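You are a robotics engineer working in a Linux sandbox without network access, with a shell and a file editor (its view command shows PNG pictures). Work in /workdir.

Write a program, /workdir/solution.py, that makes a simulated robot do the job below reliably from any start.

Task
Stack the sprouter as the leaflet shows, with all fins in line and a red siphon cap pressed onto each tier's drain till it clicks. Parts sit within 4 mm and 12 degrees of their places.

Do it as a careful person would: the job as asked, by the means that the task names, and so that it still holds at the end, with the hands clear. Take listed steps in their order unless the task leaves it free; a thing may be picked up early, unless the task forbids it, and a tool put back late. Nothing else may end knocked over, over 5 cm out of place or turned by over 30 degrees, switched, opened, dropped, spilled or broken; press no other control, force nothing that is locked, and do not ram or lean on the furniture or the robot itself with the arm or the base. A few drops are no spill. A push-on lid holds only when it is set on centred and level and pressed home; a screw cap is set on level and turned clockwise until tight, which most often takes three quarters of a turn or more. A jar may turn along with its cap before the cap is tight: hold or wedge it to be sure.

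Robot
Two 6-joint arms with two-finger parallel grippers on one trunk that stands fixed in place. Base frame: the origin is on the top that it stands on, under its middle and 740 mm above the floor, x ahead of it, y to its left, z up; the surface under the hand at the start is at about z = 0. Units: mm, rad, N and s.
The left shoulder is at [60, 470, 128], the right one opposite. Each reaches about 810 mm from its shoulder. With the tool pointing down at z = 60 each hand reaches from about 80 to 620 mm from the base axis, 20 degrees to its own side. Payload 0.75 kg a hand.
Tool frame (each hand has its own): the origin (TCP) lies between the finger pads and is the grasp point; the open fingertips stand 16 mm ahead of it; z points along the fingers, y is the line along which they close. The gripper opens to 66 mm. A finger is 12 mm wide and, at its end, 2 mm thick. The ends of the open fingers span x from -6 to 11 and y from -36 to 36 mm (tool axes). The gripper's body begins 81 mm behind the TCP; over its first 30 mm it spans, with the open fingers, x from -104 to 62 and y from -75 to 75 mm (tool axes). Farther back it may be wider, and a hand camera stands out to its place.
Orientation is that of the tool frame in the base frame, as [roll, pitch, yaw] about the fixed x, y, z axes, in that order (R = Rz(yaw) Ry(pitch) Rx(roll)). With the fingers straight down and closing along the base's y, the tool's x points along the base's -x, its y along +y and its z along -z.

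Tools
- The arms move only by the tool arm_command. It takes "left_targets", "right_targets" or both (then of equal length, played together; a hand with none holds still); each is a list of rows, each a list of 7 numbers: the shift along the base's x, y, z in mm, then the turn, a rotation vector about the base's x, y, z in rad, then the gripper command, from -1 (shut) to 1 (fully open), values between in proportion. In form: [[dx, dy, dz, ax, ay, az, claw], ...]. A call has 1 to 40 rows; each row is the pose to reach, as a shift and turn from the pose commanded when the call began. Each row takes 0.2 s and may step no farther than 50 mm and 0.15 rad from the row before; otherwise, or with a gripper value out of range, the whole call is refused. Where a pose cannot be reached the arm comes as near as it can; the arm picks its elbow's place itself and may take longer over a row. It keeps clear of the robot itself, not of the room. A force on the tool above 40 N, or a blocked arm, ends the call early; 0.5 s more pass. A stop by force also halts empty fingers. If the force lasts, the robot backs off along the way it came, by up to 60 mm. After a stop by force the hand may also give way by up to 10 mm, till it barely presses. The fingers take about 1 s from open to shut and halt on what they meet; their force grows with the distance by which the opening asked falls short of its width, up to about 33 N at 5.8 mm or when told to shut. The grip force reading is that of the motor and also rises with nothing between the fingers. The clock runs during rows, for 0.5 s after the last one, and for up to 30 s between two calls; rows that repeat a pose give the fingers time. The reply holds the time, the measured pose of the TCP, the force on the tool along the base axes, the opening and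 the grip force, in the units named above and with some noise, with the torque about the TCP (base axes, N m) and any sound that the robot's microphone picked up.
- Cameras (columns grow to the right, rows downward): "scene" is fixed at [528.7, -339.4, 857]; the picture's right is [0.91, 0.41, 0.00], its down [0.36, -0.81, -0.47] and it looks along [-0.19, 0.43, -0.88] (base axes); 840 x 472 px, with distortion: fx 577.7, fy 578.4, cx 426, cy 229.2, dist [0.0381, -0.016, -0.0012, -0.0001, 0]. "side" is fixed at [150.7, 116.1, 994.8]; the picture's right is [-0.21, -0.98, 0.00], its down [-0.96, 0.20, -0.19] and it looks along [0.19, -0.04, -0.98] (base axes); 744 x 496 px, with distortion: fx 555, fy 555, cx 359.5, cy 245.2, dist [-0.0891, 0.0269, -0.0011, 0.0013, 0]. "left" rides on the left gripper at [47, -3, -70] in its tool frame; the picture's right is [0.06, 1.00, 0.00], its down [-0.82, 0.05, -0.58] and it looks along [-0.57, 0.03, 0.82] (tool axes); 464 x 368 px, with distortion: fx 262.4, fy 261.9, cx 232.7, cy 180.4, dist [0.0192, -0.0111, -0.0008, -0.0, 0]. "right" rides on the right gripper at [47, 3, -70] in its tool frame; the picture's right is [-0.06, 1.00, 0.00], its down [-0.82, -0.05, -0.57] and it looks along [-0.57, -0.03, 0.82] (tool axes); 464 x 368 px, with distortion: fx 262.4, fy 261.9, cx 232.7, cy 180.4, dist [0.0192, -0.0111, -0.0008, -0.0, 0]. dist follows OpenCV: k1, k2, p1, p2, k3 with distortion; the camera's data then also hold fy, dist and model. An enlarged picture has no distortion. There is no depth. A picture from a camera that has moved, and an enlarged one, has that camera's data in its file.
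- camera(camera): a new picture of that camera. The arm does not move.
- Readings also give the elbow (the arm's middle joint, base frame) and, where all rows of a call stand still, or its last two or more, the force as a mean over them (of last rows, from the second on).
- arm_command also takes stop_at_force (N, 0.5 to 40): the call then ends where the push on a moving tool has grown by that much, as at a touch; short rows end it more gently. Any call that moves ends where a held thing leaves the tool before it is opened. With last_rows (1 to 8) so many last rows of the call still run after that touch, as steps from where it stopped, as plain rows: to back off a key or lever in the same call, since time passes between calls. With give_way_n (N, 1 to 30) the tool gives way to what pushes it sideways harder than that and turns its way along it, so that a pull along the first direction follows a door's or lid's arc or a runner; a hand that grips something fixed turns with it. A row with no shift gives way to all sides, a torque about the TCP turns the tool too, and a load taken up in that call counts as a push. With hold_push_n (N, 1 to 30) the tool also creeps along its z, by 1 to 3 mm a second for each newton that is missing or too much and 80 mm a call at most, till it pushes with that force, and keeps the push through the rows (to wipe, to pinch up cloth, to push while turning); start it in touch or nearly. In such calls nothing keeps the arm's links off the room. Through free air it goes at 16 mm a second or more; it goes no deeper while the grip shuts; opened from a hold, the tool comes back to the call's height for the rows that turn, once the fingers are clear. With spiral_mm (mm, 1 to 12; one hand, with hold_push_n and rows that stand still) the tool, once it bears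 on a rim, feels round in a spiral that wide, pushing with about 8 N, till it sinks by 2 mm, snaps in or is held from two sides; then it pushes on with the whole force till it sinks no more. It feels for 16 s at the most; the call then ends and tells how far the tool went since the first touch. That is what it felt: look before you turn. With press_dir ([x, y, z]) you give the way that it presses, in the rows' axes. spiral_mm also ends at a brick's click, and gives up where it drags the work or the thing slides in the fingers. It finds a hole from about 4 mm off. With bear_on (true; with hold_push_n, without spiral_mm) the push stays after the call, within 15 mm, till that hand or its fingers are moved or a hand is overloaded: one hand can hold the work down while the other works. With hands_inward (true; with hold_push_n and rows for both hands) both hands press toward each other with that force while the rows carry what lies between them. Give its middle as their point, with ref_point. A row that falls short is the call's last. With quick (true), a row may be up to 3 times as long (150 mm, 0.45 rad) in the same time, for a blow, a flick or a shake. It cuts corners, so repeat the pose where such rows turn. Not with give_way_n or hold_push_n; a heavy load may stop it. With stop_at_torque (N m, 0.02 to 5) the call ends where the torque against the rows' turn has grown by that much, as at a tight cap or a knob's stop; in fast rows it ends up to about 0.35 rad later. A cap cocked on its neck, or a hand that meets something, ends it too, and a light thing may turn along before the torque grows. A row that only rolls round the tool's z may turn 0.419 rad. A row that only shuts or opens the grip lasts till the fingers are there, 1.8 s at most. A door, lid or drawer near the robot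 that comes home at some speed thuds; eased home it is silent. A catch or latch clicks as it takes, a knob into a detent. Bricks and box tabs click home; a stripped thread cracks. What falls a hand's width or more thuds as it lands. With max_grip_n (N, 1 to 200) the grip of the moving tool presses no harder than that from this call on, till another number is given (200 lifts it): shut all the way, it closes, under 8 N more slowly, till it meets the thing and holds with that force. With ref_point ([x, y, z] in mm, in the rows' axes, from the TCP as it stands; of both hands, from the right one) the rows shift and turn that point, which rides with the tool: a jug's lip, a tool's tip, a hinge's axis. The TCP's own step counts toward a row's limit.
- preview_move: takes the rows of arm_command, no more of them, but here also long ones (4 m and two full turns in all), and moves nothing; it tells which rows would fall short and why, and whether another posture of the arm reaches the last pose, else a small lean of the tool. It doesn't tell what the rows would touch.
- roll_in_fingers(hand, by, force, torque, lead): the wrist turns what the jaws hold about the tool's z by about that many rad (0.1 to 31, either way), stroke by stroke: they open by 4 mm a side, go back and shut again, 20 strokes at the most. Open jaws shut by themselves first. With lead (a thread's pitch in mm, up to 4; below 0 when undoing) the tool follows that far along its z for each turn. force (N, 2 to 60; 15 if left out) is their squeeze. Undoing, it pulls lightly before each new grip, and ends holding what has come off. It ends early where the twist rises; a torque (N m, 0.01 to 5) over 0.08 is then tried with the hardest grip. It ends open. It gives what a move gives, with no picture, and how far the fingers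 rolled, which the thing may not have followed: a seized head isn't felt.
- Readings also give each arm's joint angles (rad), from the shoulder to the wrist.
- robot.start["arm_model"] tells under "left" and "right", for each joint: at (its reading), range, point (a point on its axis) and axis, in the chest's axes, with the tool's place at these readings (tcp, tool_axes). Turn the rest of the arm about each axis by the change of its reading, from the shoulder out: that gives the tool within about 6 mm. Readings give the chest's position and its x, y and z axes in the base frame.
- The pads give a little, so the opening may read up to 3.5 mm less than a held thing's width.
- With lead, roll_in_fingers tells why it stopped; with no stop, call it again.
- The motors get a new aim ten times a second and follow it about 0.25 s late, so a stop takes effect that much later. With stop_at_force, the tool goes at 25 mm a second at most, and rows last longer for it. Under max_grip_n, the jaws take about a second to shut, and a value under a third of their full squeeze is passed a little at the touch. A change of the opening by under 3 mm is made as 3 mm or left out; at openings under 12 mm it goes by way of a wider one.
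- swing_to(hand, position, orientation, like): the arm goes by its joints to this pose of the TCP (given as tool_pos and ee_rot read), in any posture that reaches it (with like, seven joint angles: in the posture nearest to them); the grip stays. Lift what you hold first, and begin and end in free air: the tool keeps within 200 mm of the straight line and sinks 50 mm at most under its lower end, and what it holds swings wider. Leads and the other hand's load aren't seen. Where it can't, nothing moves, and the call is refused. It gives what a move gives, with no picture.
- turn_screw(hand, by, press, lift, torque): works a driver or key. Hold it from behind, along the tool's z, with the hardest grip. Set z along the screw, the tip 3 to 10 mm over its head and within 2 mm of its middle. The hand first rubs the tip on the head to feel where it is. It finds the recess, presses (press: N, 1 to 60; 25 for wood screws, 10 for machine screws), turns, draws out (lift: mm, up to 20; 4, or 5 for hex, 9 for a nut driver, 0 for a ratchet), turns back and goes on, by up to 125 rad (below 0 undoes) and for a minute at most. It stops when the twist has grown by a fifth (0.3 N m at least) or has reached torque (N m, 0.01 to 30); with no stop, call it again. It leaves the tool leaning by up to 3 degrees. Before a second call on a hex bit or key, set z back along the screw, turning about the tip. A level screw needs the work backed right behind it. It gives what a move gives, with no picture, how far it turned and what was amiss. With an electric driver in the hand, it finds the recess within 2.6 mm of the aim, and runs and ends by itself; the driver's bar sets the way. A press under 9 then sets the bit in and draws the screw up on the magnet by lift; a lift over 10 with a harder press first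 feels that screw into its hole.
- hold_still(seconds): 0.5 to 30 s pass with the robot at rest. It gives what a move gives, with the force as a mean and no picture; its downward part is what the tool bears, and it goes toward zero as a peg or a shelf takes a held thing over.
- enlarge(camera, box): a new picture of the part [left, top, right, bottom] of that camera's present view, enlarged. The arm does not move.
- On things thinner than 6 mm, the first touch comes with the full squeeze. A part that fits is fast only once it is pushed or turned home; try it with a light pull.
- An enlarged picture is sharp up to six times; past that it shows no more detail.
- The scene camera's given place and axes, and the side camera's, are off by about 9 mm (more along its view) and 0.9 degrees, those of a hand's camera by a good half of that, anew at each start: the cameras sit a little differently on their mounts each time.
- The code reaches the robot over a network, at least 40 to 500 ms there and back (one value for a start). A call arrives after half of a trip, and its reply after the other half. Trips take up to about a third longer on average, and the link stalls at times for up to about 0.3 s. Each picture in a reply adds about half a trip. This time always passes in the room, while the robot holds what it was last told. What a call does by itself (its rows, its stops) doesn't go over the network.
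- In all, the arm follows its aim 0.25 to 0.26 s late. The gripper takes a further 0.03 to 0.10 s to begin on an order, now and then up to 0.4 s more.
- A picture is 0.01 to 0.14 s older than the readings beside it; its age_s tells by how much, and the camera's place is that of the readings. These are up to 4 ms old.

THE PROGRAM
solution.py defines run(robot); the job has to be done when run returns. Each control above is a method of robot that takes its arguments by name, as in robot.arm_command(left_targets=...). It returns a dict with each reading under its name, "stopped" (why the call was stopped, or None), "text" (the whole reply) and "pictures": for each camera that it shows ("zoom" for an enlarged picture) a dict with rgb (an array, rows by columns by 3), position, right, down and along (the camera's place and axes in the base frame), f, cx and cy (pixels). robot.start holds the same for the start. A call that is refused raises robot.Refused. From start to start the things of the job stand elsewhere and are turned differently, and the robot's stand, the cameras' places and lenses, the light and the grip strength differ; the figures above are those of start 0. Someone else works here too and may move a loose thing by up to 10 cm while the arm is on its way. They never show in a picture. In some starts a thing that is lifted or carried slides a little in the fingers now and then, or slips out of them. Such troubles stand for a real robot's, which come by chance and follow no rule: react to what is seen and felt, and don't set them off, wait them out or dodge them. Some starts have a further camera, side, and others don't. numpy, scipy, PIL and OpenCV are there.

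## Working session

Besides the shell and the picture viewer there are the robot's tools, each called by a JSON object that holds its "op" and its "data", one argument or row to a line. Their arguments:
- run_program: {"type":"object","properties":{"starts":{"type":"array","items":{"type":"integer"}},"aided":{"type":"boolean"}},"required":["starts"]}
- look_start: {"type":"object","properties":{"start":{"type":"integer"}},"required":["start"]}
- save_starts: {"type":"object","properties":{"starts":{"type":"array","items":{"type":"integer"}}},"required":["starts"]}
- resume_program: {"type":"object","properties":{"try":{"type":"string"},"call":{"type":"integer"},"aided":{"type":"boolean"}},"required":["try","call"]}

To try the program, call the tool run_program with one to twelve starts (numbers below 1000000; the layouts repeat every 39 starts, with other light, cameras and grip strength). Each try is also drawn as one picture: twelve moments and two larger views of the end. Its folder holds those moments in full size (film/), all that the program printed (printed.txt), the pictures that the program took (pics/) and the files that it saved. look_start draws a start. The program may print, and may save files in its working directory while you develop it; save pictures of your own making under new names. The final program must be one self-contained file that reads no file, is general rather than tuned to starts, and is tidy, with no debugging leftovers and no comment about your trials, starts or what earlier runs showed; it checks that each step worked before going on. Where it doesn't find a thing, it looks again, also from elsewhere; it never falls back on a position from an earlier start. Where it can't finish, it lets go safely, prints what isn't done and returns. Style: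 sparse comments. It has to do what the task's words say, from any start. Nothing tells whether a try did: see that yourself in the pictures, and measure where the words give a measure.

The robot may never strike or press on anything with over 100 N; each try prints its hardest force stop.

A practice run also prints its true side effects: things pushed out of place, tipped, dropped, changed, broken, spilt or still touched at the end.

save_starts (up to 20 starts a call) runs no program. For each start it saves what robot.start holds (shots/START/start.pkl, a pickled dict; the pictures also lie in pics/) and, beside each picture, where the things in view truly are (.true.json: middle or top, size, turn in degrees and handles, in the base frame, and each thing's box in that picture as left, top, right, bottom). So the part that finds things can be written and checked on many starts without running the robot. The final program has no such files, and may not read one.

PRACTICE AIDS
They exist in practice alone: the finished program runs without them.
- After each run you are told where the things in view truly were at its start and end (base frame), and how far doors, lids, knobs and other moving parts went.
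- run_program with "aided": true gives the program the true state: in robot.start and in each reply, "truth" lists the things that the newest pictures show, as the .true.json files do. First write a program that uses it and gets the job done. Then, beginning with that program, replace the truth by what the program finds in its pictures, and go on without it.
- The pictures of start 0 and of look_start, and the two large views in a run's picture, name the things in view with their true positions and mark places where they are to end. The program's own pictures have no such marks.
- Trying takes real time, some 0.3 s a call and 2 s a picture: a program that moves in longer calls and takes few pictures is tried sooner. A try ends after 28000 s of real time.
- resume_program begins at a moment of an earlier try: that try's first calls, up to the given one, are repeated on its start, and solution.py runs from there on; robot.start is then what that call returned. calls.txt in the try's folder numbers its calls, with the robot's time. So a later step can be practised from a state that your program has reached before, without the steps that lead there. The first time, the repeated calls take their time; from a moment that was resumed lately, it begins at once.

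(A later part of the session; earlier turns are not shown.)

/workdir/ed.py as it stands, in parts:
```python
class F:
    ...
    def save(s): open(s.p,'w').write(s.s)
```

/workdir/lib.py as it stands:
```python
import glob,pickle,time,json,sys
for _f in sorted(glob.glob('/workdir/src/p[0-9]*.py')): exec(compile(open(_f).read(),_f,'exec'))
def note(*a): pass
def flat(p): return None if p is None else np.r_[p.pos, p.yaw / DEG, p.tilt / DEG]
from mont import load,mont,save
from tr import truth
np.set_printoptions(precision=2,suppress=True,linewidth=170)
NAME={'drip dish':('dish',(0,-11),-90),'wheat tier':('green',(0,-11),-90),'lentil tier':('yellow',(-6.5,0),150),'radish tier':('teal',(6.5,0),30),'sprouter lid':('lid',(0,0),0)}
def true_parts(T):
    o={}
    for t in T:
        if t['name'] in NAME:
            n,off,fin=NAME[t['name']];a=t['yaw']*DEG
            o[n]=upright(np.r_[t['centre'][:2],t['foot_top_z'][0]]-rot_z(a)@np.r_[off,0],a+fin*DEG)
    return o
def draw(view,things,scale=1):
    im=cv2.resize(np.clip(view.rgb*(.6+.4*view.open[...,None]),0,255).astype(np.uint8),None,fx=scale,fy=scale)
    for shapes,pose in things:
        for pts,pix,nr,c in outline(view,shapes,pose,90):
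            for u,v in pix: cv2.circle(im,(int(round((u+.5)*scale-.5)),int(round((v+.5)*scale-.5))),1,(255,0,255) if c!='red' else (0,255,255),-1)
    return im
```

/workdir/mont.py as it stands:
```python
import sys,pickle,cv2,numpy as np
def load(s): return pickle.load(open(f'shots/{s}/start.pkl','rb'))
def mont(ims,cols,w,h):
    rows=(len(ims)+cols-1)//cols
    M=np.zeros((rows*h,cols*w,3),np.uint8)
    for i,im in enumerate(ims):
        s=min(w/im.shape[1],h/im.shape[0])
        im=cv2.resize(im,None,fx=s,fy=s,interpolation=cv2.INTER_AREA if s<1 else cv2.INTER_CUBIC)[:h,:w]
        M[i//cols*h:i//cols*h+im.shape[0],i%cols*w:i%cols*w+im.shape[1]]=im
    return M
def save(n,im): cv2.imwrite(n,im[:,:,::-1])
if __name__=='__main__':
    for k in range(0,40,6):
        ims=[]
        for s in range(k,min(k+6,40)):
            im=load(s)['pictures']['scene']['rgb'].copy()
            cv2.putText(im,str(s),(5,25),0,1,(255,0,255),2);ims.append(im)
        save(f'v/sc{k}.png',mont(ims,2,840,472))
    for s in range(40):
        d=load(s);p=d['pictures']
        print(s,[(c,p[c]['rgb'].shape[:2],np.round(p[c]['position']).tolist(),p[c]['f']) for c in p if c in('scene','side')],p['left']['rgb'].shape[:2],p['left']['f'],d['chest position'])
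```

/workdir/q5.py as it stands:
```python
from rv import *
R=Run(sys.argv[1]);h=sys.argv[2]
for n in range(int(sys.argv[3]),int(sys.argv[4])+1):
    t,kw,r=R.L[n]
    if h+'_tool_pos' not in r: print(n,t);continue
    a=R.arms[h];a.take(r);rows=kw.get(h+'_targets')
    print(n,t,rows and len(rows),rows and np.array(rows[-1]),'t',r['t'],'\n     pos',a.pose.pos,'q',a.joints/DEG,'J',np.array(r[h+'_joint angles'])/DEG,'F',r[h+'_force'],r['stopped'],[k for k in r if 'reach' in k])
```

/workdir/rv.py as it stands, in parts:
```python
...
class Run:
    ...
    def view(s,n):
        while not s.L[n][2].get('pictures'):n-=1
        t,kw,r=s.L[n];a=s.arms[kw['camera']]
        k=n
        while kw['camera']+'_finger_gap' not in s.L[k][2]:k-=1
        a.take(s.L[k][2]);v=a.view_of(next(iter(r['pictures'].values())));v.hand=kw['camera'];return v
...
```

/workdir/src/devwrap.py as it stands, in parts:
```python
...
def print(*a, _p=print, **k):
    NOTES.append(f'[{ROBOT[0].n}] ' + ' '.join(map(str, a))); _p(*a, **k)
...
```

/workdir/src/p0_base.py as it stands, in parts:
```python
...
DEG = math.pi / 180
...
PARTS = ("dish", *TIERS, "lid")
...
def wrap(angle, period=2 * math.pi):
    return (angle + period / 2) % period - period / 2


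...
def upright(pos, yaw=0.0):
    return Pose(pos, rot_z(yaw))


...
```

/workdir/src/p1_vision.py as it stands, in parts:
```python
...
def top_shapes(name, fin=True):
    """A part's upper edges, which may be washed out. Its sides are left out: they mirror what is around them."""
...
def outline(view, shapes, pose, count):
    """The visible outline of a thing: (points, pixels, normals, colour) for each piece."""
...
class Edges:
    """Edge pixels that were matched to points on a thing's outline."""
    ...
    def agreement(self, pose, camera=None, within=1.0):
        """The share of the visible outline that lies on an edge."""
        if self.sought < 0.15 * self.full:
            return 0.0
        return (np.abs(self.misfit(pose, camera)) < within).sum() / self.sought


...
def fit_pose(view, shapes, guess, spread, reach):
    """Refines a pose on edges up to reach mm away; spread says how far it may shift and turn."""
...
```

{"op": "run_program", "data": {
  "starts": [1,5,8,27,28,31],
  "aided": true
}}

```text
start 1: the program ran to its end; ended at 981 s after 667 calls; force stops 0; side effects: none; picture: runs/019_start1/film.png
truly, at the start (base frame, mm): drip dish middle [299.0, 81.0, 20.0], turned -90.0 degrees; wheat tier middle [177.0, -94.0, 21.0], turned 116.0 degrees; lentil tier middle [475.0, 194.0, 21.0], turned -40.0 degrees; radish tier middle [141.0, 258.0, 21.0], turned -58.0 degrees; sprouter lid middle [458.0, 12.0, 17.0], turned -93.0 degrees; siphon cap middle [506.0, -142.0, 9.0], turned -131.0 degrees; siphon cap middle [342.0, -155.0, 9.0], turned 46.0 degrees; siphon cap middle [408.0, 404.0, 9.0], turned 52.0 degrees; pineapple cube middle [319.0, -255.0, 25.0], turned -89.0 degrees; carrot stub middle [381.0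, -254.0, 19.0], turned -89.0 degrees; cucumber round middle [445.0, -252.0, 24.0], turned -69.0 degrees; apple wedge middle [253.0, -252.0, 18.0], turned -68.0 degrees; kale floret middle [510.0, -253.0, 23.0], turned -85.0 degrees; pineapple cube middle [318.0, -326.0, 25.0], turned -66.0 degrees; sprouter leaflet middle [669.0, 100.0, 133.0], turned -90.0 degrees; carrot stub middle [381.0, -325.0, 19.0], turned -111.0 degrees
truly, at the end (base frame, mm): drip dish middle [298.0, 79.0, 20.0], turned -91.0 degrees; wheat tier middle [297.0, 78.0, 54.0], turned -89.0 degrees; lentil tier middle [302.0, 75.0, 89.0], turned 30.0 degrees; radish tier middle [301.0, 81.0, 124.0], turned 149.0 degrees; sprouter lid middle [308.0, 78.0, 155.0], turned -88.0 degrees; siphon cap middle [291.0, 51.0, 123.0], turned -49.0 degrees; siphon cap middle [339.0, 79.0, 53.0], turned -73.0 degrees; apple wedge middle [255.0, -397.0, 18.0], turned -109.0 degrees; pineapple cube middle [316.0, -395.0, 25.0], turned -105.0 degrees; apple wedge middle [253.0, -326.0, 18.0], turned -108.0 degrees; pineapple cube middle [318.0, -326.0, 25.0], turned -66.0 degrees; carrot stub middle [382.0, -395.0, 19.0], turned -70.0 degrees; week box middle [324.0, -650.0, 30.0], turned -90.0 degrees; carrot stub middle [381.0, -325.0, 19.0], turned -111.0 degrees; cucumber round middle [445.0, -397.0, 24.0], turned -70.0 degrees; shallow foil pan middle [382.0, -325.0, 11.0], turned -90.0 degrees
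Trying again: the yellow has moved.
The sprouter is stacked and all three caps are on.
calls 667

start 5: the program ran to its end; ended at 975 s after 779 calls; force stops 0; side effects: none; picture: runs/019_start5/film.png
truly, at the start (base frame, mm): drip dish middle [290.0, 109.0, 20.0], turned -97.0 degrees; wheat tier middle [205.0, -66.0, 21.0], turned -91.0 degrees; lentil tier middle [475.0, 194.0, 21.0], turned -40.0 degrees; radish tier middle [218.0, 322.0, 21.0], turned -169.0 degrees; sprouter lid middle [456.0, 14.0, 17.0], turned -91.0 degrees; siphon cap middle [330.0, -7.0, 9.0], turned 65.0 degrees; siphon cap middle [524.0, -113.0, 9.0], turned 62.0 degrees; siphon cap middle [441.0, 321.0, 9.0], turned -85.0 degrees; pineapple cube middle [319.0, -255.0, 25.0], turned -89.0 degrees; carrot stub middle [382.0, -254.0, 19.0], turned -89.0 degrees; apple wedge middle [253.0, -252.0, 18.0], turned -68.0 degrees; cucumber round middle [445.0, -252.0, 24.0], turned -69.0 degrees; pineapple cube middle [318.0, -326.0, 25.0], turned -66.0 degrees; carrot stub middle [381.0, -325.0, 19.0], turned -111.0 degrees; kale floret middle [510.0, -252.0, 23.0], turned -85.0 degrees; apple wedge middle [253.0, -326.0, 18.0], turned -108.0 degrees
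truly, at the end (base frame, mm): drip dish middle [290.0, 109.0, 20.0], turned -97.0 degrees; wheat tier middle [289.0, 108.0, 54.0], turned -96.0 degrees; lentil tier middle [294.0, 104.0, 89.0], turned 24.0 degrees; radish tier middle [295.0, 109.0, 124.0], turned 144.0 degrees; sprouter lid middle [300.0, 104.0, 155.0], turned -96.0 degrees; siphon cap middle [331.0, 104.0, 53.0], turned -27.0 degrees; siphon cap middle [282.0, 80.0, 123.0], turned 10.0 degrees; siphon cap middle [288.0, 135.0, 88.0], turned -139.0 degrees; apple wedge middle [256.0, -397.0, 18.0], turned -109.0 degrees; pineapple cube middle [316.0, -395.0, 25.0], turned -105.0 degrees; apple wedge middle [253.0, -326.0, 18.0], turned -108.0 degrees; pineapple cube middle [318.0, -326.0, 25.0], turned -66.0 degrees; carrot stub middle [382.0, -395.0, 19.0], turned -70.0 degrees; week box middle [324.0, -650.0, 30.0], turned -90.0 degrees; carrot stub middle [381.0, -325.0, 19.0], turned -111.0 degrees; cucumber round middle [445.0, -397.0, 24.0], turned -70.0 degrees
Trying again: the cap missed the drain.
The sprouter is stacked and all three caps are on.
calls 779

start 8: the program ran to its end; ended at 957 s after 654 calls; force stops 0; side effects: none; picture: runs/019_start8/film.png
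truly, at the start (base frame, mm): drip dish middle [304.0, 100.0, 20.0], turned -90.0 degrees; wheat tier middle [158.0, -80.0, 21.0], turned -138.0 degrees; lentil tier middle [463.0, 275.0, 21.0], turned -49.0 degrees; radish tier middle [264.0, 305.0, 21.0], turned -23.0 degrees; sprouter lid middle [423.0, -66.0, 17.0], turned -96.0 degrees; siphon cap middle [536.0, -101.0, 9.0], turned 102.0 degrees; siphon cap middle [597.0, -161.0, 9.0], turned 77.0 degrees; siphon cap middle [393.0, 454.0, 9.0], turned -92.0 degrees; pineapple cube middle [319.0, -255.0, 25.0], turned -89.0 degrees; carrot stub middle [381.0, -254.0, 19.0], turned -89.0 degrees; apple wedge middle [253.0, -252.0, 18.0], turned -68.0 degrees; cucumber round middle [445.0, -252.0, 24.0], turned -69.0 degrees; pineapple cube middle [318.0, -326.0, 25.0], turned -66.0 degrees; carrot stub middle [381.0, -325.0, 19.0], turned -111.0 degrees; kale floret middle [510.0, -253.0, 23.0], turned -85.0 degrees; apple wedge middle [253.0, -326.0, 18.0], turned -108.0 degrees
truly, at the end (base frame, mm): drip dish middle [304.0, 101.0, 20.0], turned -90.0 degrees; wheat tier middle [303.0, 101.0, 54.0], turned -88.0 degrees; lentil tier middle [308.0, 99.0, 89.0], turned 33.0 degrees; radish tier middle [308.0, 106.0, 124.0], turned 151.0 degrees; sprouter lid middle [315.0, 102.0, 155.0], turned -43.0 degrees; siphon cap middle [299.0, 75.0, 123.0], turned -9.0 degrees; siphon cap middle [297.0, 129.0, 88.0], turned -17.0 degrees; siphon cap middle [345.0, 102.0, 53.0], turned 59.0 degrees; apple wedge middle [255.0, -397.0, 18.0], turned -109.0 degrees; pineapple cube middle [316.0, -395.0, 25.0], turned -105.0 degrees; apple wedge middle [253.0, -326.0, 18.0], turned -108.0 degrees; pineapple cube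 middle [318.0, -326.0, 25.0], turned -66.0 degrees; carrot stub middle [382.0, -395.0, 19.0], turned -70.0 degrees; week box middle [324.0, -650.0, 30.0], turned -90.0 degrees; carrot stub middle [381.0, -325.0, 19.0], turned -111.0 degrees; cucumber round middle [445.0, -397.0, 24.0], turned -70.0 degrees
The sprouter is stacked and all three caps are on.
calls 654

start 27: the program ran to its end; ended at 1455 s after 832 calls; force stops 0; side effects: none; picture: runs/019_start27/film.png
truly, at the start (base frame, mm): drip dish middle [267.0, 115.0, 20.0], turned -84.0 degrees; wheat tier middle [181.0, -74.0, 21.0], turned -128.0 degrees; lentil tier middle [475.0, 194.0, 21.0], turned -40.0 degrees; radish tier middle [232.0, 410.0, 21.0], turned -74.0 degrees; sprouter lid middle [490.0, 8.0, 17.0], turned -91.0 degrees; siphon cap middle [492.0, -116.0, 9.0], turned 28.0 degrees; siphon cap middle [587.0, -146.0, 9.0], turned 122.0 degrees; siphon cap middle [479.0, 368.0, 9.0], turned -22.0 degrees; carrot stub middle [382.0, -395.0, 19.0], turned -70.0 degrees; cucumber round middle [445.0, -397.0, 24.0], turned -70.0 degrees; pineapple cube middle [316.0, -395.0, 25.0], turned -105.0 degrees; kale floret middle [510.0, -398.0, 23.0], turned -108.0 degrees; carrot stub middle [381.0, -325.0, 19.0], turned -111.0 degrees; cucumber round middle [446.0, -324.0, 24.0], turned -103.0 degrees; pineapple cube middle [318.0, -326.0, 25.0], turned -66.0 degrees; apple wedge middle [255.0, -397.0, 18.0], turned -109.0 degrees
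truly, at the end (base frame, mm): drip dish middle [264.0, 113.0, 20.0], turned -85.0 degrees; wheat tier middle [264.0, 114.0, 54.0], turned -82.0 degrees; lentil tier middle [269.0, 112.0, 89.0], turned 40.0 degrees; radish tier middle [267.0, 119.0, 124.0], turned 164.0 degrees; sprouter lid middle [273.0, 117.0, 155.0], turned -31.0 degrees; siphon cap middle [305.0, 120.0, 53.0], turned -133.0 degrees; apple wedge middle [255.0, -397.0, 18.0], turned -109.0 degrees; pineapple cube middle [316.0, -395.0, 25.0], turned -105.0 degrees; apple wedge middle [253.0, -326.0, 18.0], turned -108.0 degrees; pineapple cube middle [318.0, -326.0, 25.0], turned -66.0 degrees; carrot stub middle [382.0, -395.0, 19.0], turned -70.0 degrees; week box middle [324.0, -650.0, 30.0], turned -90.0 degrees; carrot stub middle [381.0, -325.0, 19.0], turned -111.0 degrees; cucumber round middle [445.0, -397.0, 24.0], turned -70.0 degrees; shallow foil pan middle [382.0, -325.0, 11.0], turned -90.0 degrees; apple wedge middle [253.0, -252.0, 18.0], turned -68.0 degrees
Trying again: something is in the way of the right hand.
Trying again: the lid does not sit right.
The sprouter is stacked and all three caps are on.
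calls 832

start 28: the program ran to its end; ended at 1379 s after 738 calls; force stops 0; side effects: none; picture: runs/019_start28/film.png
truly, at the start (base frame, mm): drip dish middle [294.0, 110.0, 20.0], turned -90.0 degrees; wheat tier middle [198.0, -79.0, 21.0], turned 112.0 degrees; lentil tier middle [475.0, 194.0, 21.0], turned -40.0 degrees; radish tier middle [267.0, 294.0, 21.0], turned 32.0 degrees; sprouter lid middle [410.0, -89.0, 17.0], turned -115.0 degrees; siphon cap middle [538.0, -106.0, 9.0], turned -5.0 degrees; siphon cap middle [583.0, -166.0, 9.0], turned -149.0 degrees; siphon cap middle [410.0, 423.0, 9.0], turned -85.0 degrees; pineapple cube middle [319.0, -255.0, 25.0], turned -89.0 degrees; apple wedge middle [253.0, -252.0, 18.0], turned -68.0 degrees; carrot stub middle [381.0, -254.0, 19.0], turned -89.0 degrees; cucumber round middle [445.0, -252.0, 24.0], turned -69.0 degrees; pineapple cube middle [318.0, -326.0, 25.0], turned -66.0 degrees; apple wedge middle [253.0, -326.0, 18.0], turned -108.0 degrees; sprouter leaflet middle [669.0, 100.0, 133.0], turned -90.0 degrees; carrot stub middle [381.0, -325.0, 19.0], turned -111.0 degrees
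truly, at the end (base frame, mm): drip dish middle [294.0, 110.0, 20.0], turned -90.0 degrees; wheat tier middle [294.0, 112.0, 54.0], turned -90.0 degrees; lentil tier middle [300.0, 110.0, 89.0], turned 30.0 degrees; radish tier middle [300.0, 117.0, 124.0], turned 150.0 degrees; sprouter lid middle [305.0, 114.0, 155.0], turned -140.0 degrees; siphon cap middle [290.0, 87.0, 123.0], turned 57.0 degrees; siphon cap middle [290.0, 140.0, 88.0], turned -158.0 degrees; apple wedge middle [255.0, -397.0, 18.0], turned -109.0 degrees; pineapple cube middle [316.0, -395.0, 25.0], turned -105.0 degrees; apple wedge middle [253.0, -326.0, 18.0], turned -108.0 degrees; pineapple cube middle [318.0, -326.0, 25.0], turned -66.0 degrees; carrot stub middle [382.0, -395.0, 19.0], turned -70.0 degrees; week box middle [324.0, -650.0, 30.0], turned -90.0 degrees; carrot stub middle [381.0, -325.0, 19.0], turned -111.0 degrees; cucumber round middle [445.0, -397.0, 24.0], turned -70.0 degrees; shallow foil pan middle [382.0, -325.0, 11.0], turned -90.0 degrees
Trying again: the green has moved.
Trying again: the green has moved.
Trying again: the green has moved.
Trying again: the green has moved.
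Trying again: the lid has moved.
The sprouter is stacked and all three caps are on.
calls 738

start 31: the program ran to its end; ended at 811 s after 541 calls; force stops 0; side effects: none; picture: runs/019_start31/film.png
truly, at the start (base frame, mm): drip dish middle [288.0, 118.0, 20.0], turned -84.0 degrees; wheat tier middle [217.0, -82.0, 21.0], turned -165.0 degrees; lentil tier middle [475.0, 194.0, 21.0], turned -40.0 degrees; radish tier middle [268.0, 299.0, 21.0], turned -16.0 degrees; sprouter lid middle [454.0, -18.0, 17.0], turned -91.0 degrees; siphon cap middle [348.0, -100.0, 9.0], turned 51.0 degrees; siphon cap middle [540.0, -158.0, 9.0], turned 62.0 degrees; siphon cap middle [439.0, 322.0, 9.0], turned 165.0 degrees; pineapple cube middle [319.0, -255.0, 25.0], turned -89.0 degrees; apple wedge middle [253.0, -252.0, 18.0], turned -68.0 degrees; carrot stub middle [381.0, -254.0, 19.0], turned -89.0 degrees; cucumber round middle [445.0, -252.0, 24.0], turned -69.0 degrees; pineapple cube middle [318.0, -326.0, 25.0], turned -66.0 degrees; apple wedge middle [253.0, -326.0, 18.0], turned -108.0 degrees; carrot stub middle [381.0, -325.0, 19.0], turned -111.0 degrees; sprouter leaflet middle [669.0, 100.0, 133.0], turned -90.0 degrees
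truly, at the end (base frame, mm): drip dish middle [287.0, 119.0, 20.0], turned -83.0 degrees; wheat tier middle [287.0, 120.0, 54.0], turned -83.0 degrees; lentil tier middle [292.0, 119.0, 89.0], turned 37.0 degrees; radish tier middle [291.0, 126.0, 124.0], turned 158.0 degrees; sprouter lid middle [298.0, 124.0, 155.0], turned -82.0 degrees; siphon cap middle [329.0, 125.0, 53.0], turned 3.0 degrees; siphon cap middle [285.0, 95.0, 123.0], turned 32.0 degrees; siphon cap middle [278.0, 147.0, 88.0], turned 17.0 degrees; apple wedge middle [255.0, -397.0, 18.0], turned -109.0 degrees; pineapple cube middle [316.0, -395.0, 25.0], turned -105.0 degrees; apple wedge middle [253.0, -326.0, 18.0], turned -108.0 degrees; pineapple cube middle [318.0, -326.0, 25.0], turned -66.0 degrees; carrot stub middle [382.0, -395.0, 19.0], turned -70.0 degrees; week box middle [324.0, -650.0, 30.0], turned -90.0 degrees; carrot stub middle [381.0, -325.0, 19.0], turned -111.0 degrees; cucumber round middle [445.0, -397.0, 24.0], turned -70.0 degrees
The sprouter is stacked and all three caps are on.
calls 541
```

```bash
cd /workdir && python3 sm.py 019
```

```text
019_start1 g(1.2,z0,2°) y(1.5,z0,1°) t(2.7,z0,-0°) l(1.3,z0,3°) F26@582 snap 18,18,26 picks 14
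      [100] lowered green 6.55 [-0.9 -1.9  7.  -0.1  0.1  0.3]
      [234] Trying again: the yellow has moved.
      [238] moved yellow [475.9 267.1   0.  112.5   0. ]
019_start5 g(1.3,z0,1°) y(1.4,z0,1°) t(2.6,z0,1°) l(3.8,z0,1°) F26@302 snap 30,26,18 picks 15
      [225] lowered cap 1 10.36 [-0.9  1.4  9.9  0.1  0.1  0. ]
      [225] Trying again: the cap missed the drain.
019_start8 g(1.1,z0,2°) y(2.2,z0,3°) t(2.3,z0,1°) l(1.0,z0,2°) F24@596 snap 18,14,26 picks 13
019_start27 g(1.6,z0,3°) y(2.4,z0,5°) t(3.7,z0,9°) l(3.6,z0,9°) F22@229 snap 22,18,30 picks 16
      [592] moved lid [495.2 -91.6   0.    0.    0. ]
      [690] Trying again: something is in the way of the right hand.
      [752] Trying again: the lid does not sit right.
019_start28 g(2.0,z0,0°) y(3.3,z0,0°) t(3.8,z0,0°) l(4.0,z0,-5°) F26@659 snap 22,14,30 picks 13
      [64] Trying again: the green has moved.
      [80] Trying again: the green has moved.
      [100] Trying again: the green has moved.
      [117] Trying again: the green has moved.
      [678] Trying again: the lid has moved.
      [685] moved lid [478.1 -15.5  -0.   -0.    0. ]
019_start31 g(1.0,z0,0°) y(2.7,z0,0°) t(3.3,z0,1°) l(3.7,z0,1°) F24@355 snap 18,34,22 picks 11
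      [404] lowered teal 5.4 [ 0.5  0.1  5.5 -0.6 -0.5  0.2]
```

```bash
cd /workdir; cat > q13.py <<'EOF'
from rv import *
import re
for run in sys.argv[1:]:
    R=Run(run);P={};ev={}
    for l in R.notes:
        m=re.match(r'\[(\d+)\] (placed \w+ .*|plan (green|yellow|teal|lid) .*)',l)
        if m: ev[int(m[1])+(2 if 'placed' in l else 0)]=m[2]
    print(run);d0=true_parts(R.L[0][2]['truth'])['dish']
    for n,(t,kw,r) in enumerate(R.L):
        if r.get('truth'): P.update(true_parts(r['truth']))
        if n in ev:
            s=' '.join(f"{k[0]}({(P[k].pos-d0.pos)[0]:+.1f},{(P[k].pos-d0.pos)[1]:+.1f},{wrap(P[k].yaw-d0.yaw,math.pi/4 if k=='lid' else 2*math.pi)/DEG:+.0f})" for k in PARTS if k in P and (k=='dish' or P[k].pos[2]>20))
            print(f'  {n:4}',' '.join(ev[n].split()[:2]).ljust(14),s,ev[n][ev[n].index('['):] if 'placed' in ev[n] else '')
EOF
python3 q13.py 019_start{5,27,28,31}
```

```text
019_start5
    61 plan green     d(+0.0,+0.0,+0) 
   108 placed green   d(+0.0,+0.0,+0) g(+0.0,-1.8,+1) [-0.2  1.  -0.2  0.3  0.4]
   313 plan yellow    d(+0.0,+0.0,+0) g(-1.0,-0.8,+1) 
   364 placed yellow  d(+0.0,+0.0,+0) g(-1.0,-0.8,+1) y(-1.0,-1.0,+1) [-0.4  0.5 -0.1 -0.4  0.2]
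   506 plan teal      d(+0.0,+0.0,+0) g(-1.0,-0.8,+1) y(-1.0,-1.0,+1) 
   547 placed teal    d(+0.0,+0.0,+0) g(-1.0,-0.8,+1) y(-1.0,-1.0,+1) t(-0.7,-1.5,+1) [ 0.6  0.9 -0.3 -0.2  0.1]
   693 plan lid       d(+0.0,+0.0,+0) g(-1.0,-0.8,+1) y(-1.0,-1.0,+1) t(-1.7,-1.5,+1) 
   735 plan lid       d(+0.0,+0.0,+0) g(-1.0,-0.8,+1) y(-1.0,-1.0,+1) t(-1.7,-1.5,+1) 
   775 placed lid     d(+0.0,+0.0,+0) g(-1.0,-0.8,+1) y(-1.0,-1.0,+1) t(-0.7,-2.5,+1) l(-0.9,-3.7,+1) [ 0.3 -1.7 -0.9  0.   0.4]
019_start27
    60 plan green     d(+0.0,+0.0,+0) 
   109 placed green   d(-3.0,-2.2,-1) g(-3.0,-2.8,+1) [ 3.2  1.8  0.5 -0.1  0.3]
   240 plan yellow    d(-3.0,-2.2,-1) g(-3.0,-2.8,+1) 
   295 placed yellow  d(-2.0,-2.2,-1) g(-2.0,-2.8,+1) y(-1.7,-4.3,+0) [-1.   1.3  0.1 -4.7  0.2]
   446 plan teal      d(-2.0,-2.2,-1) g(-3.0,-2.6,+2) y(-3.9,-3.1,+3) 
   488 placed teal    d(-2.0,-2.2,-1) g(-3.0,-2.6,+2) y(-3.9,-3.1,+3) t(-3.7,-3.9,+8) [-0.4  0.7 -0.4 -0.2  0.4]
   659 plan lid       d(-2.0,-2.2,-1) g(-3.0,-2.8,+1) y(-3.9,-3.1,+3) t(-3.7,-2.9,+8) 
   716 plan lid       d(-2.0,-2.2,-1) g(-3.0,-2.8,+1) y(-3.9,-3.1,+3) t(-3.7,-2.9,+8) 
   752 placed lid     d(-3.0,-2.2,-1) g(-4.0,-0.6,+2) y(-4.9,-0.1,+3) t(-4.7,+1.1,+8) l(-4.9,+1.9,+7) [ 2.1  2.7  0.9 -6.   0.1]
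   759 plan lid       d(-3.0,-2.2,-1) g(-4.0,-0.6,+2) y(-4.9,-0.1,+3) t(-4.7,+1.1,+8) l(-4.9,+1.9,+7) 
   793 plan lid       d(-3.0,-2.2,-1) g(-3.0,-0.6,+2) y(-4.0,+0.0,+4) t(-4.7,+1.1,+8) 
   828 placed lid     d(-3.0,-2.2,-1) g(-3.0,-0.6,+2) y(-4.0,+0.0,+4) t(-4.7,+1.1,+8) l(-4.9,+0.9,+8) [-1.  -1.1 -0.8 -0.   0.4]
019_start28
    60 plan green     d(+0.0,+0.0,+0) 
    75 plan green     d(+0.0,+0.0,+0) 
    91 plan green     d(+0.0,+0.0,+0) 
   111 plan green     d(+0.0,+0.0,+0) 
   128 plan green     d(+0.0,+0.0,+0) 
   171 placed green   d(+0.0,+0.0,+0) g(+0.0,-1.0,+0) [-0.2  1.8  0.1 -0.2  0.3]
   304 plan yellow    d(+0.0,+0.0,+0) g(-1.0,+1.0,+0) 
   349 placed yellow  d(+0.0,+0.0,+0) g(+0.0,+2.0,+0) y(+0.6,+2.2,+0) [-1.2 -0.8 -0.2  0.7  0.1]
   493 plan teal      d(+0.0,+0.0,+0) g(+0.0,+2.0,+0) y(+0.6,+2.2,+0) 
   533 placed teal    d(+0.0,+0.0,+0) g(+0.0,+2.0,+0) y(+0.6,+2.2,+0) t(+1.6,+2.8,+0) [-0.9 -0.3 -0.  -0.5  0.2]
   675 plan lid       d(+0.0,+0.0,+0) g(+0.0,+2.0,+0) y(+0.6,+3.2,+0) t(+0.6,+3.8,+0) 
   693 plan lid       d(+0.0,+0.0,+0) g(+0.0,+2.0,+0) y(+0.6,+3.2,+0) t(+0.6,+3.8,+0) 
   734 placed lid     d(+0.0,+0.0,+0) g(+0.0,+2.0,+0) y(+0.6,+3.2,+0) t(+0.6,+3.8,+0) l(+0.0,+4.0,-5) [ 0.4 -0.3 -0.8 -5.   0.2]
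019_start31
    61 plan green     d(+0.0,+0.0,+0) 
   106 placed green   d(-0.0,+0.2,+1) g(+0.0,-1.0,+0) [-0.4  0.1 -0.5 -0.8  0.5]
   199 plan yellow    d(-0.0,+0.2,+1) g(+0.0,+0.0,+0) 
   238 placed yellow  d(-0.0,-0.8,+1) g(-1.0,+0.2,+1) y(-1.7,+1.8,+1) [ 0.9 -2.6  0.  -0.3  0.6]
   366 plan teal      d(-1.0,+1.2,+1) g(-2.0,+2.2,+1) y(-1.7,+2.8,+1) 
   411 placed teal    d(-0.0,+1.2,+1) g(-1.0,+2.2,+1) y(-1.7,+3.8,+1) t(-1.9,+4.4,+2) [ 0.6 -2.5 -0.9  0.6  1.1]
   507 plan lid       d(-1.0,+1.2,+1) g(-1.0,+2.2,+1) y(-1.7,+3.8,+1) t(-2.9,+4.4,+2) 
   537 placed lid     d(-1.0,+1.2,+1) g(-1.0,+2.2,+1) y(-1.7,+3.8,+1) t(-1.9,+4.4,+2) l(-0.9,+4.9,+2) [ 0.9  0.6 -1.   1.   0.1]
```

```bash
cd /workdir && nt(){ awk -F'[][]' -v a=$2 -v b=$3 '$2>=a && $2<=b' runs/$1/notes.txt | grep -v " press " | cut -c1-140; echo; }; nt 019_start28 55 140 | grep -v "inspect dish"; nt 019_start5 190 226; nt 019_start27 58 109; nt 019_start27 650 700; cat lv.py
```

```text
[56] inspect green [188.  -82.5   0.   22.5   0.1] 0.9 1.0
[60] plan green left 0.46 [125.7 -77.5  32.7  82.5 180. ] [305.6 112.5  33.  179.7   0. ]
[64] confirm green [ 0.1 -1.  -0. ] 0.39
[64] Trying again: the green has moved.
[71] inspect green [187.8 -82.4  -0.1  22.5   0.1] 0.88 1.0
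[75] plan green left 0.46 [128.9 -61.5  32.7  67.5 180. ] [305.5 112.6  33.  179.6   0. ]
[80] confirm green [-0.2 -1.1  0.1] 0.4
[80] Trying again: the green has moved.
[87] inspect green [188.1 -82.3  -0.   22.6   0.1] 0.88 1.0
[91] plan green left 0.47 [136.6 -46.8  32.7  52.5 180. ] [305.7 112.6  33.  179.7   0. ]
[100] confirm green [-1.1 -1.4 -0.1] 0.39
[100] Trying again: the green has moved.
[107] inspect green [188.1 -82.4   0.   22.5   0.1] 0.89 1.0
[111] plan green left 0.49 [161.3 -25.8  32.7  22.4 180. ] [305.7 112.6  33.  179.6   0. ]
[117] confirm green [-2.4 -1.1  0.1] 0.42
[117] Trying again: the green has moved.
[124] inspect green [188.1 -82.4  -0.   22.5   0.1] 0.88 1.0
[128] plan green left 0.51 [193.  -20.   32.7  -7.5 180. ] [305.9 112.7  33.  179.6   0. ]
[133] confirm green [-1.1  1.6 -0.6] 0.91
[138] gripped green 1.6 [-0.5  0.1 -0.9 -0.   0.   0. ]

[192] inspect green [307.6 105.3  33.  173.6   0.2] 0.88 0.71
[192] plan cap 1 left 0.6 [220.1   3.2  26.2 -28.5 180. ] [338.3 101.8  53.   -6.4   0. ]
[198] confirm cap 1 [ 1.4 -2.6 -0. ] 0.97
[203] gripped cap 1 16.9 [-1.3 -0.5  0.1  0.1  0.1  0.1]
[207]    spy cap 1 [224.7  -7.4  85.5] true [218.0, -7.0, 86.0] -45.0 tilt 0 [73.0, 98.0] gap 16.8
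[213]    spy cap 1 [338. 101.  98.] true [331.0, 101.0, 98.0] -24.0 tilt 0 [85.0, 110.0] gap 16.8
[216] bore [-0.2  0.6  0. ]
[225] lowered cap 1 10.36 [-0.9  1.4  9.9  0.1  0.1  0. ]
[225] Trying again: the cap missed the drain.

[60] inspect dish [ 277.6  115.8    0.6 -172.8    0.5] 0.57 1.0
[60] plan green right 0.83 [126.8 -71.4  33.3 -98.2 165. ] [ 277.7  115.5   33.  -173.2    0. ]
[65] confirm green [0.1 0.1 0.2] 0.6
[74] gripped green 1.6 [-0.5 -0.2 -0.7 -0.   0.4 -0.2]
[77]    spy green [189.1 -81.1  65.4] true [180.0, -73.0, 86.0] -129.0 tilt 1 [64.0, 108.0] gap 1.6
[81]    spy green [295.1 133.1  73.8] true [284.0, 132.0, 94.0] -83.0 tilt 2 [69.0, 119.0] gap 1.6
[82] peek dish [-0.3 -0.   0. ] 0.53
[102] lowered green 0.83 [-2.2 -2.5  1.6 -0.7  0.3  0.4]
[107] inspect green [ 274.7  113.3   33.5 -173.3    0.3] 0.82 0.98
[107] placed green [ 3.2  1.8  0.5 -0.1  0.3]
[109]    spy green [274.6 113.2  33. ] true [264.0, 112.0, 54.0] -83.0 tilt 0 [33.0, 75.0] gap 65.9

[650]    spy cap 3 [264.8  84.  123. ] true [266.0, 83.0, 123.0] 46.0 tilt 0 [110.0, 135.0] gap 31.9
[656] inspect lid [496.2 -92.5  -0.6  -2.    0.1] 0.93 1
[659] inspect teal [ 274.   112.5  103.  -165.5    0.3] 0.71 0.85
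[659] plan lid right 3.59 [ 493.4 -101.1   29.7   73.   152. ] [274.  112.1 138.   14.5   0. ]
[664] confirm lid [ 0.4  0.1 -1.5] 1.0
[676] gripped lid 22.4 [ 1.9 -0.1  2.1  0.  -0.4  0.2]
[679]    spy lid [498.2 -93.   65.5] true [499.0, -91.0, 85.0] -92.0 tilt 0 [67.0, 102.0] gap 22.4
[683]    spy lid [278.7 113.2 175.1] true [278.0, 114.0, 193.0] -76.0 tilt 1 [175.0, 211.0] gap 22.4
[690] Trying again: something is in the way of the right hand.
[694]    spy lid [274.4 112.6 177.5] true [274.0, 114.0, 195.0] -76.0 tilt 0 [178.0, 212.0] gap 22.4
[698]    spy lid [495.1 -96.5  72.7] true [496.0, -95.0, 91.0] -92.0 tilt 0 [74.0, 109.0] gap 22.4

# lv.py run cols w h n1 n2 ... : pictures of calls n (as numbered in notes.txt) -> v/a.png
import sys,glob,pickle
from mont import *
def log(run): return [x for x in pickle.load(open(sorted(glob.glob(f'runs/{run}*'))[0]+'/log.pkl','rb')) if x[0]!='mark']
if __name__=='__main__':
    L=log(sys.argv[1]);ims=[]
    for n in map(int,sys.argv[5:]):
        while not L[n][2].get('pictures'): n-=1
        for k,p in L[n][2]['pictures'].items():
            im=p['rgb'].copy();cv2.putText(im,f'{n} {k}',(3,14),0,.5,(255,0,255),1);ims.append(im)
    save('v/a.png',mont(ims,*map(int,sys.argv[2:5])));print(len(ims))
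```

```bash
cd /workdir && cat > v1.py <<'EOF'
from rv import *
ims=[]
R=Run('019_start28')
for n in (64,100,133):
    v=R.view(n);p=upright([188,-82.4,0],22.5*DEG);q,f=fit_pose(v,top_shapes('green'),p,[2,2,.3,0,0,0],2.5);ims.append(draw(v,[(top_shapes('green'),q)]))
    print(n,f,[ (c,len(pt),round(Edges(v,[s],q,2).agreement(q),2),round(Edges(v,[s],q,3).agreement(q,within=2),2)) for s,(pt,_,_,c) in zip(top_shapes('green'),outline(v,top_shapes('green'),q,120))])
R=Run('019_start27');ims.append(R.view(293).rgb.astype(np.uint8));ims.append(draw(R.view(82),[]))
R=Run('019_start5');ims.append(R.view(216).rgb.astype(np.uint8))
save('v/a.png',mont(ims,3,464,368))
EOF
python3 v1.py; python3 q5.py 019_start5 left 217 225 | grep pos | cut -c1-150;  python3 q5.py 019_start27 right 84 103 | grep pos | cut -c1-45; python3 q5.py 019_start27 right 684 690 | cut -c1-170
```

```text
64 0.4 [('lit green', 34, np.float64(0.44), np.float64(0.68)), ('mouth', 36, np.float64(0.39), np.float64(0.39)), ('lit green', 0, 0.0, 0.0)]
100 0.36619718309859156 [('lit green', 34, np.float64(0.47), np.float64(0.68)), ('mouth', 37, np.float64(0.24), np.float64(0.35)), ('lit green', 0, 0.0, 0.0)]
133 0.8918918918918919 [('lit green', 36, np.float64(0.89), np.float64(0.83)), ('mouth', 38, np.float64(0.92), np.float64(0.97)), ('lit green', 0, 0.0, 0.0)]
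     pos [332.73 100.15 113.38] q [-53.52  22.06  81.49  -0.18  76.56 133.19] J [  53.8    22.17    0.     81.59   -0.57   77.98 -131.21] F [-6.6, 7.7
     pos [334.14 102.74  81.84] q [-53.23  23.72  85.12  -0.09  71.52 133.53] J [  53.51   23.78    0.     85.2    -0.57   72.88 -131.49] F [-0.8, -0.
     pos [334.33 103.24  82.04] q [-53.22  23.64  85.21   0.03  71.48 133.1 ] J [  53.51   23.78    0.     85.31   -0.8    72.88 -131.09] F [4.9, -7.6
     pos [333.94 103.04  82.45] q [-53.18  23.57  85.25  -0.18  71.47 133.09] J [  53.51   23.72    0.     85.31   -0.57   72.99 -130.98] F [5.9, -7.5
     pos [333.56 104.34  76.96] q [-53.15  23.56  86.37  -0.12  70.15 132.97] J [  53.51   23.72    0.     86.4    -0.69   71.62 -130.92] F [3.1, -3.6
     pos [334.87 101.25  78.32] q [-53.19  23.8   85.7   -0.26  70.16 133.2 ] J [  53.51   23.89    0.     85.71   -0.52   71.68 -131.21] F [-5.7, 8.2
     pos [335.28 101.05  77.33] q [-53.19  23.81  85.89  -0.2   69.77 133.29] J [  53.51   24.01    0.     85.89   -0.52   71.28 -131.21] F [-0.3, 0.5
     pos [335.29 101.25  77.15] q [-53.16  23.67  86.16  -0.23  69.43 133.21] J [  53.51   23.78    0.     86.17   -0.57   70.87 -131.09] F [2.2, -1.6
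     pos [332.96 104.33  76.65] q [-53.19  23.64  86.3   -0.17  70.34 133.18] J [  53.51   23.78    0.     86.17   -0.57   71.91 -131.09] F [-1.3, 1.6
     pos [225.76  76.82 105.36] q [ 68.66  41
     pos [227.27  79.13 106.75] q [ 68.72  41
     pos [226.87  78.13 103.26] q [ 68.72  42
     pos [226.17  78.73 103.06] q [ 68.73  42
     pos [226.08  80.74 105.16] q [ 68.77  42
     pos [225.77  79.03 102.07] q [ 68.71  42
     pos [227.09  80.85 109.75] q [ 68.71  42
     pos [226.76  77.72 100.17] q [ 68.72  42
     pos [225.76  78.31  96.67] q [ 68.7   42
     pos [226.46  78.88  91.56] q [ 68.67  42
     pos [226.84  77.55  85.57] q [ 68.63  42
     pos [227.66  80.27  85.47] q [ 68.58  42
     pos [227.55  79.55  81.37] q [ 68.63  42
     pos [227.04  78.53  76.48] q [ 68.63  42
     pos [225.02  76.9   66.79] q [ 68.75  42
     pos [225.03  77.8   68.49] q [ 68.77  42
     pos [225.33  78.    67.69] q [ 68.76  42
     pos [225.84  78.8   66.49] q [ 68.73  43
     pos [224.52  76.41  67.3 ] q [ 68.76  43
     pos [224.33  76.51  67.6 ] q [ 68.75  43
684 arm_command 4 [-5.99 -3.75 -3.67  0.02  0.    0.02 -1.  ] t 1196.3 
     pos [275.72 103.08 190.33] q [ 66.02  37.01  46.07  10.89  71.62 155.21] J [ 66.29  37.3    0.    45.49  10.71  71.62 153.09] F [7.9, 18.3, 3.9] None []
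685 arm_command 2 [-1.8   0.59  3.46  0.01  0.    0.   -1.  ] t 1197.8 
     pos [273.43 103.68 193.12] q [ 66.06  36.3   47.06  11.54  70.69 154.96] J [ 66.29  36.61   0.    46.52  11.4   70.7  152.81] F [7.9, 17.2, 3.8] None []
686 arm_command 2 [ 2.2   2.67 -8.74 -0.02  0.   -0.01 -1.  ] t 1199.1 
     pos [273.13 103.49 195.91] q [ 66.1   36.14  46.84  11.44  70.89 154.9 ] J [ 66.29  36.38   0.    46.29  11.29  70.82 152.81] F [-4.5, -11.0, -4.9] None []
687 arm_command 2 [ 0.8   0.21 -2.14 -0.01 -0.   -0.   -1.  ] t 1200.5 
     pos [273.53 103.69 196.11] q [ 66.3   36.4   46.23  10.67  71.33 155.22] J [ 66.52  36.73   0.    45.72  10.6   71.28 152.98] F [-6.6, -15.3, -5.9] None []
688 arm_command 2 [ 3.93 -2.96 -7.07 -0.01  0.01 -0.   -1.  ] t 1202.0 
     pos [271.23 104.49 191.13] q [ 66.27  36.64  46.73  11.55  71.08 155.13] J [ 66.52  36.9    0.    46.18  11.29  71.1  152.98] F [-1.4, -4.0, -1.3] None []
689 arm_command 2 [ 3.3  -0.73 21.7   0.03 -0.03 -0.   -1.  ] t 1203.4 
     pos [275.14 104.61 200.21] q [ 66.12  36.68  45.06  10.89  71.87 155.16] J [ 66.41  36.9    0.    44.69  10.77  71.68 152.98] F [-3.1, -6.1, -5.6] None []
690 arm_command 4 [ -2.32  -2.13 -11.35  -0.02   0.02  -0.    -1.  ] t 1205.1 
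     pos [274.02 103.35 184.82] q [ 66.14  36.58  47.94  11.12  70.09 155.18] J [ 66.41  36.73   0.    47.61  11.12  69.9  152.98] F [2.5, 7.0, -0.9] None []
```

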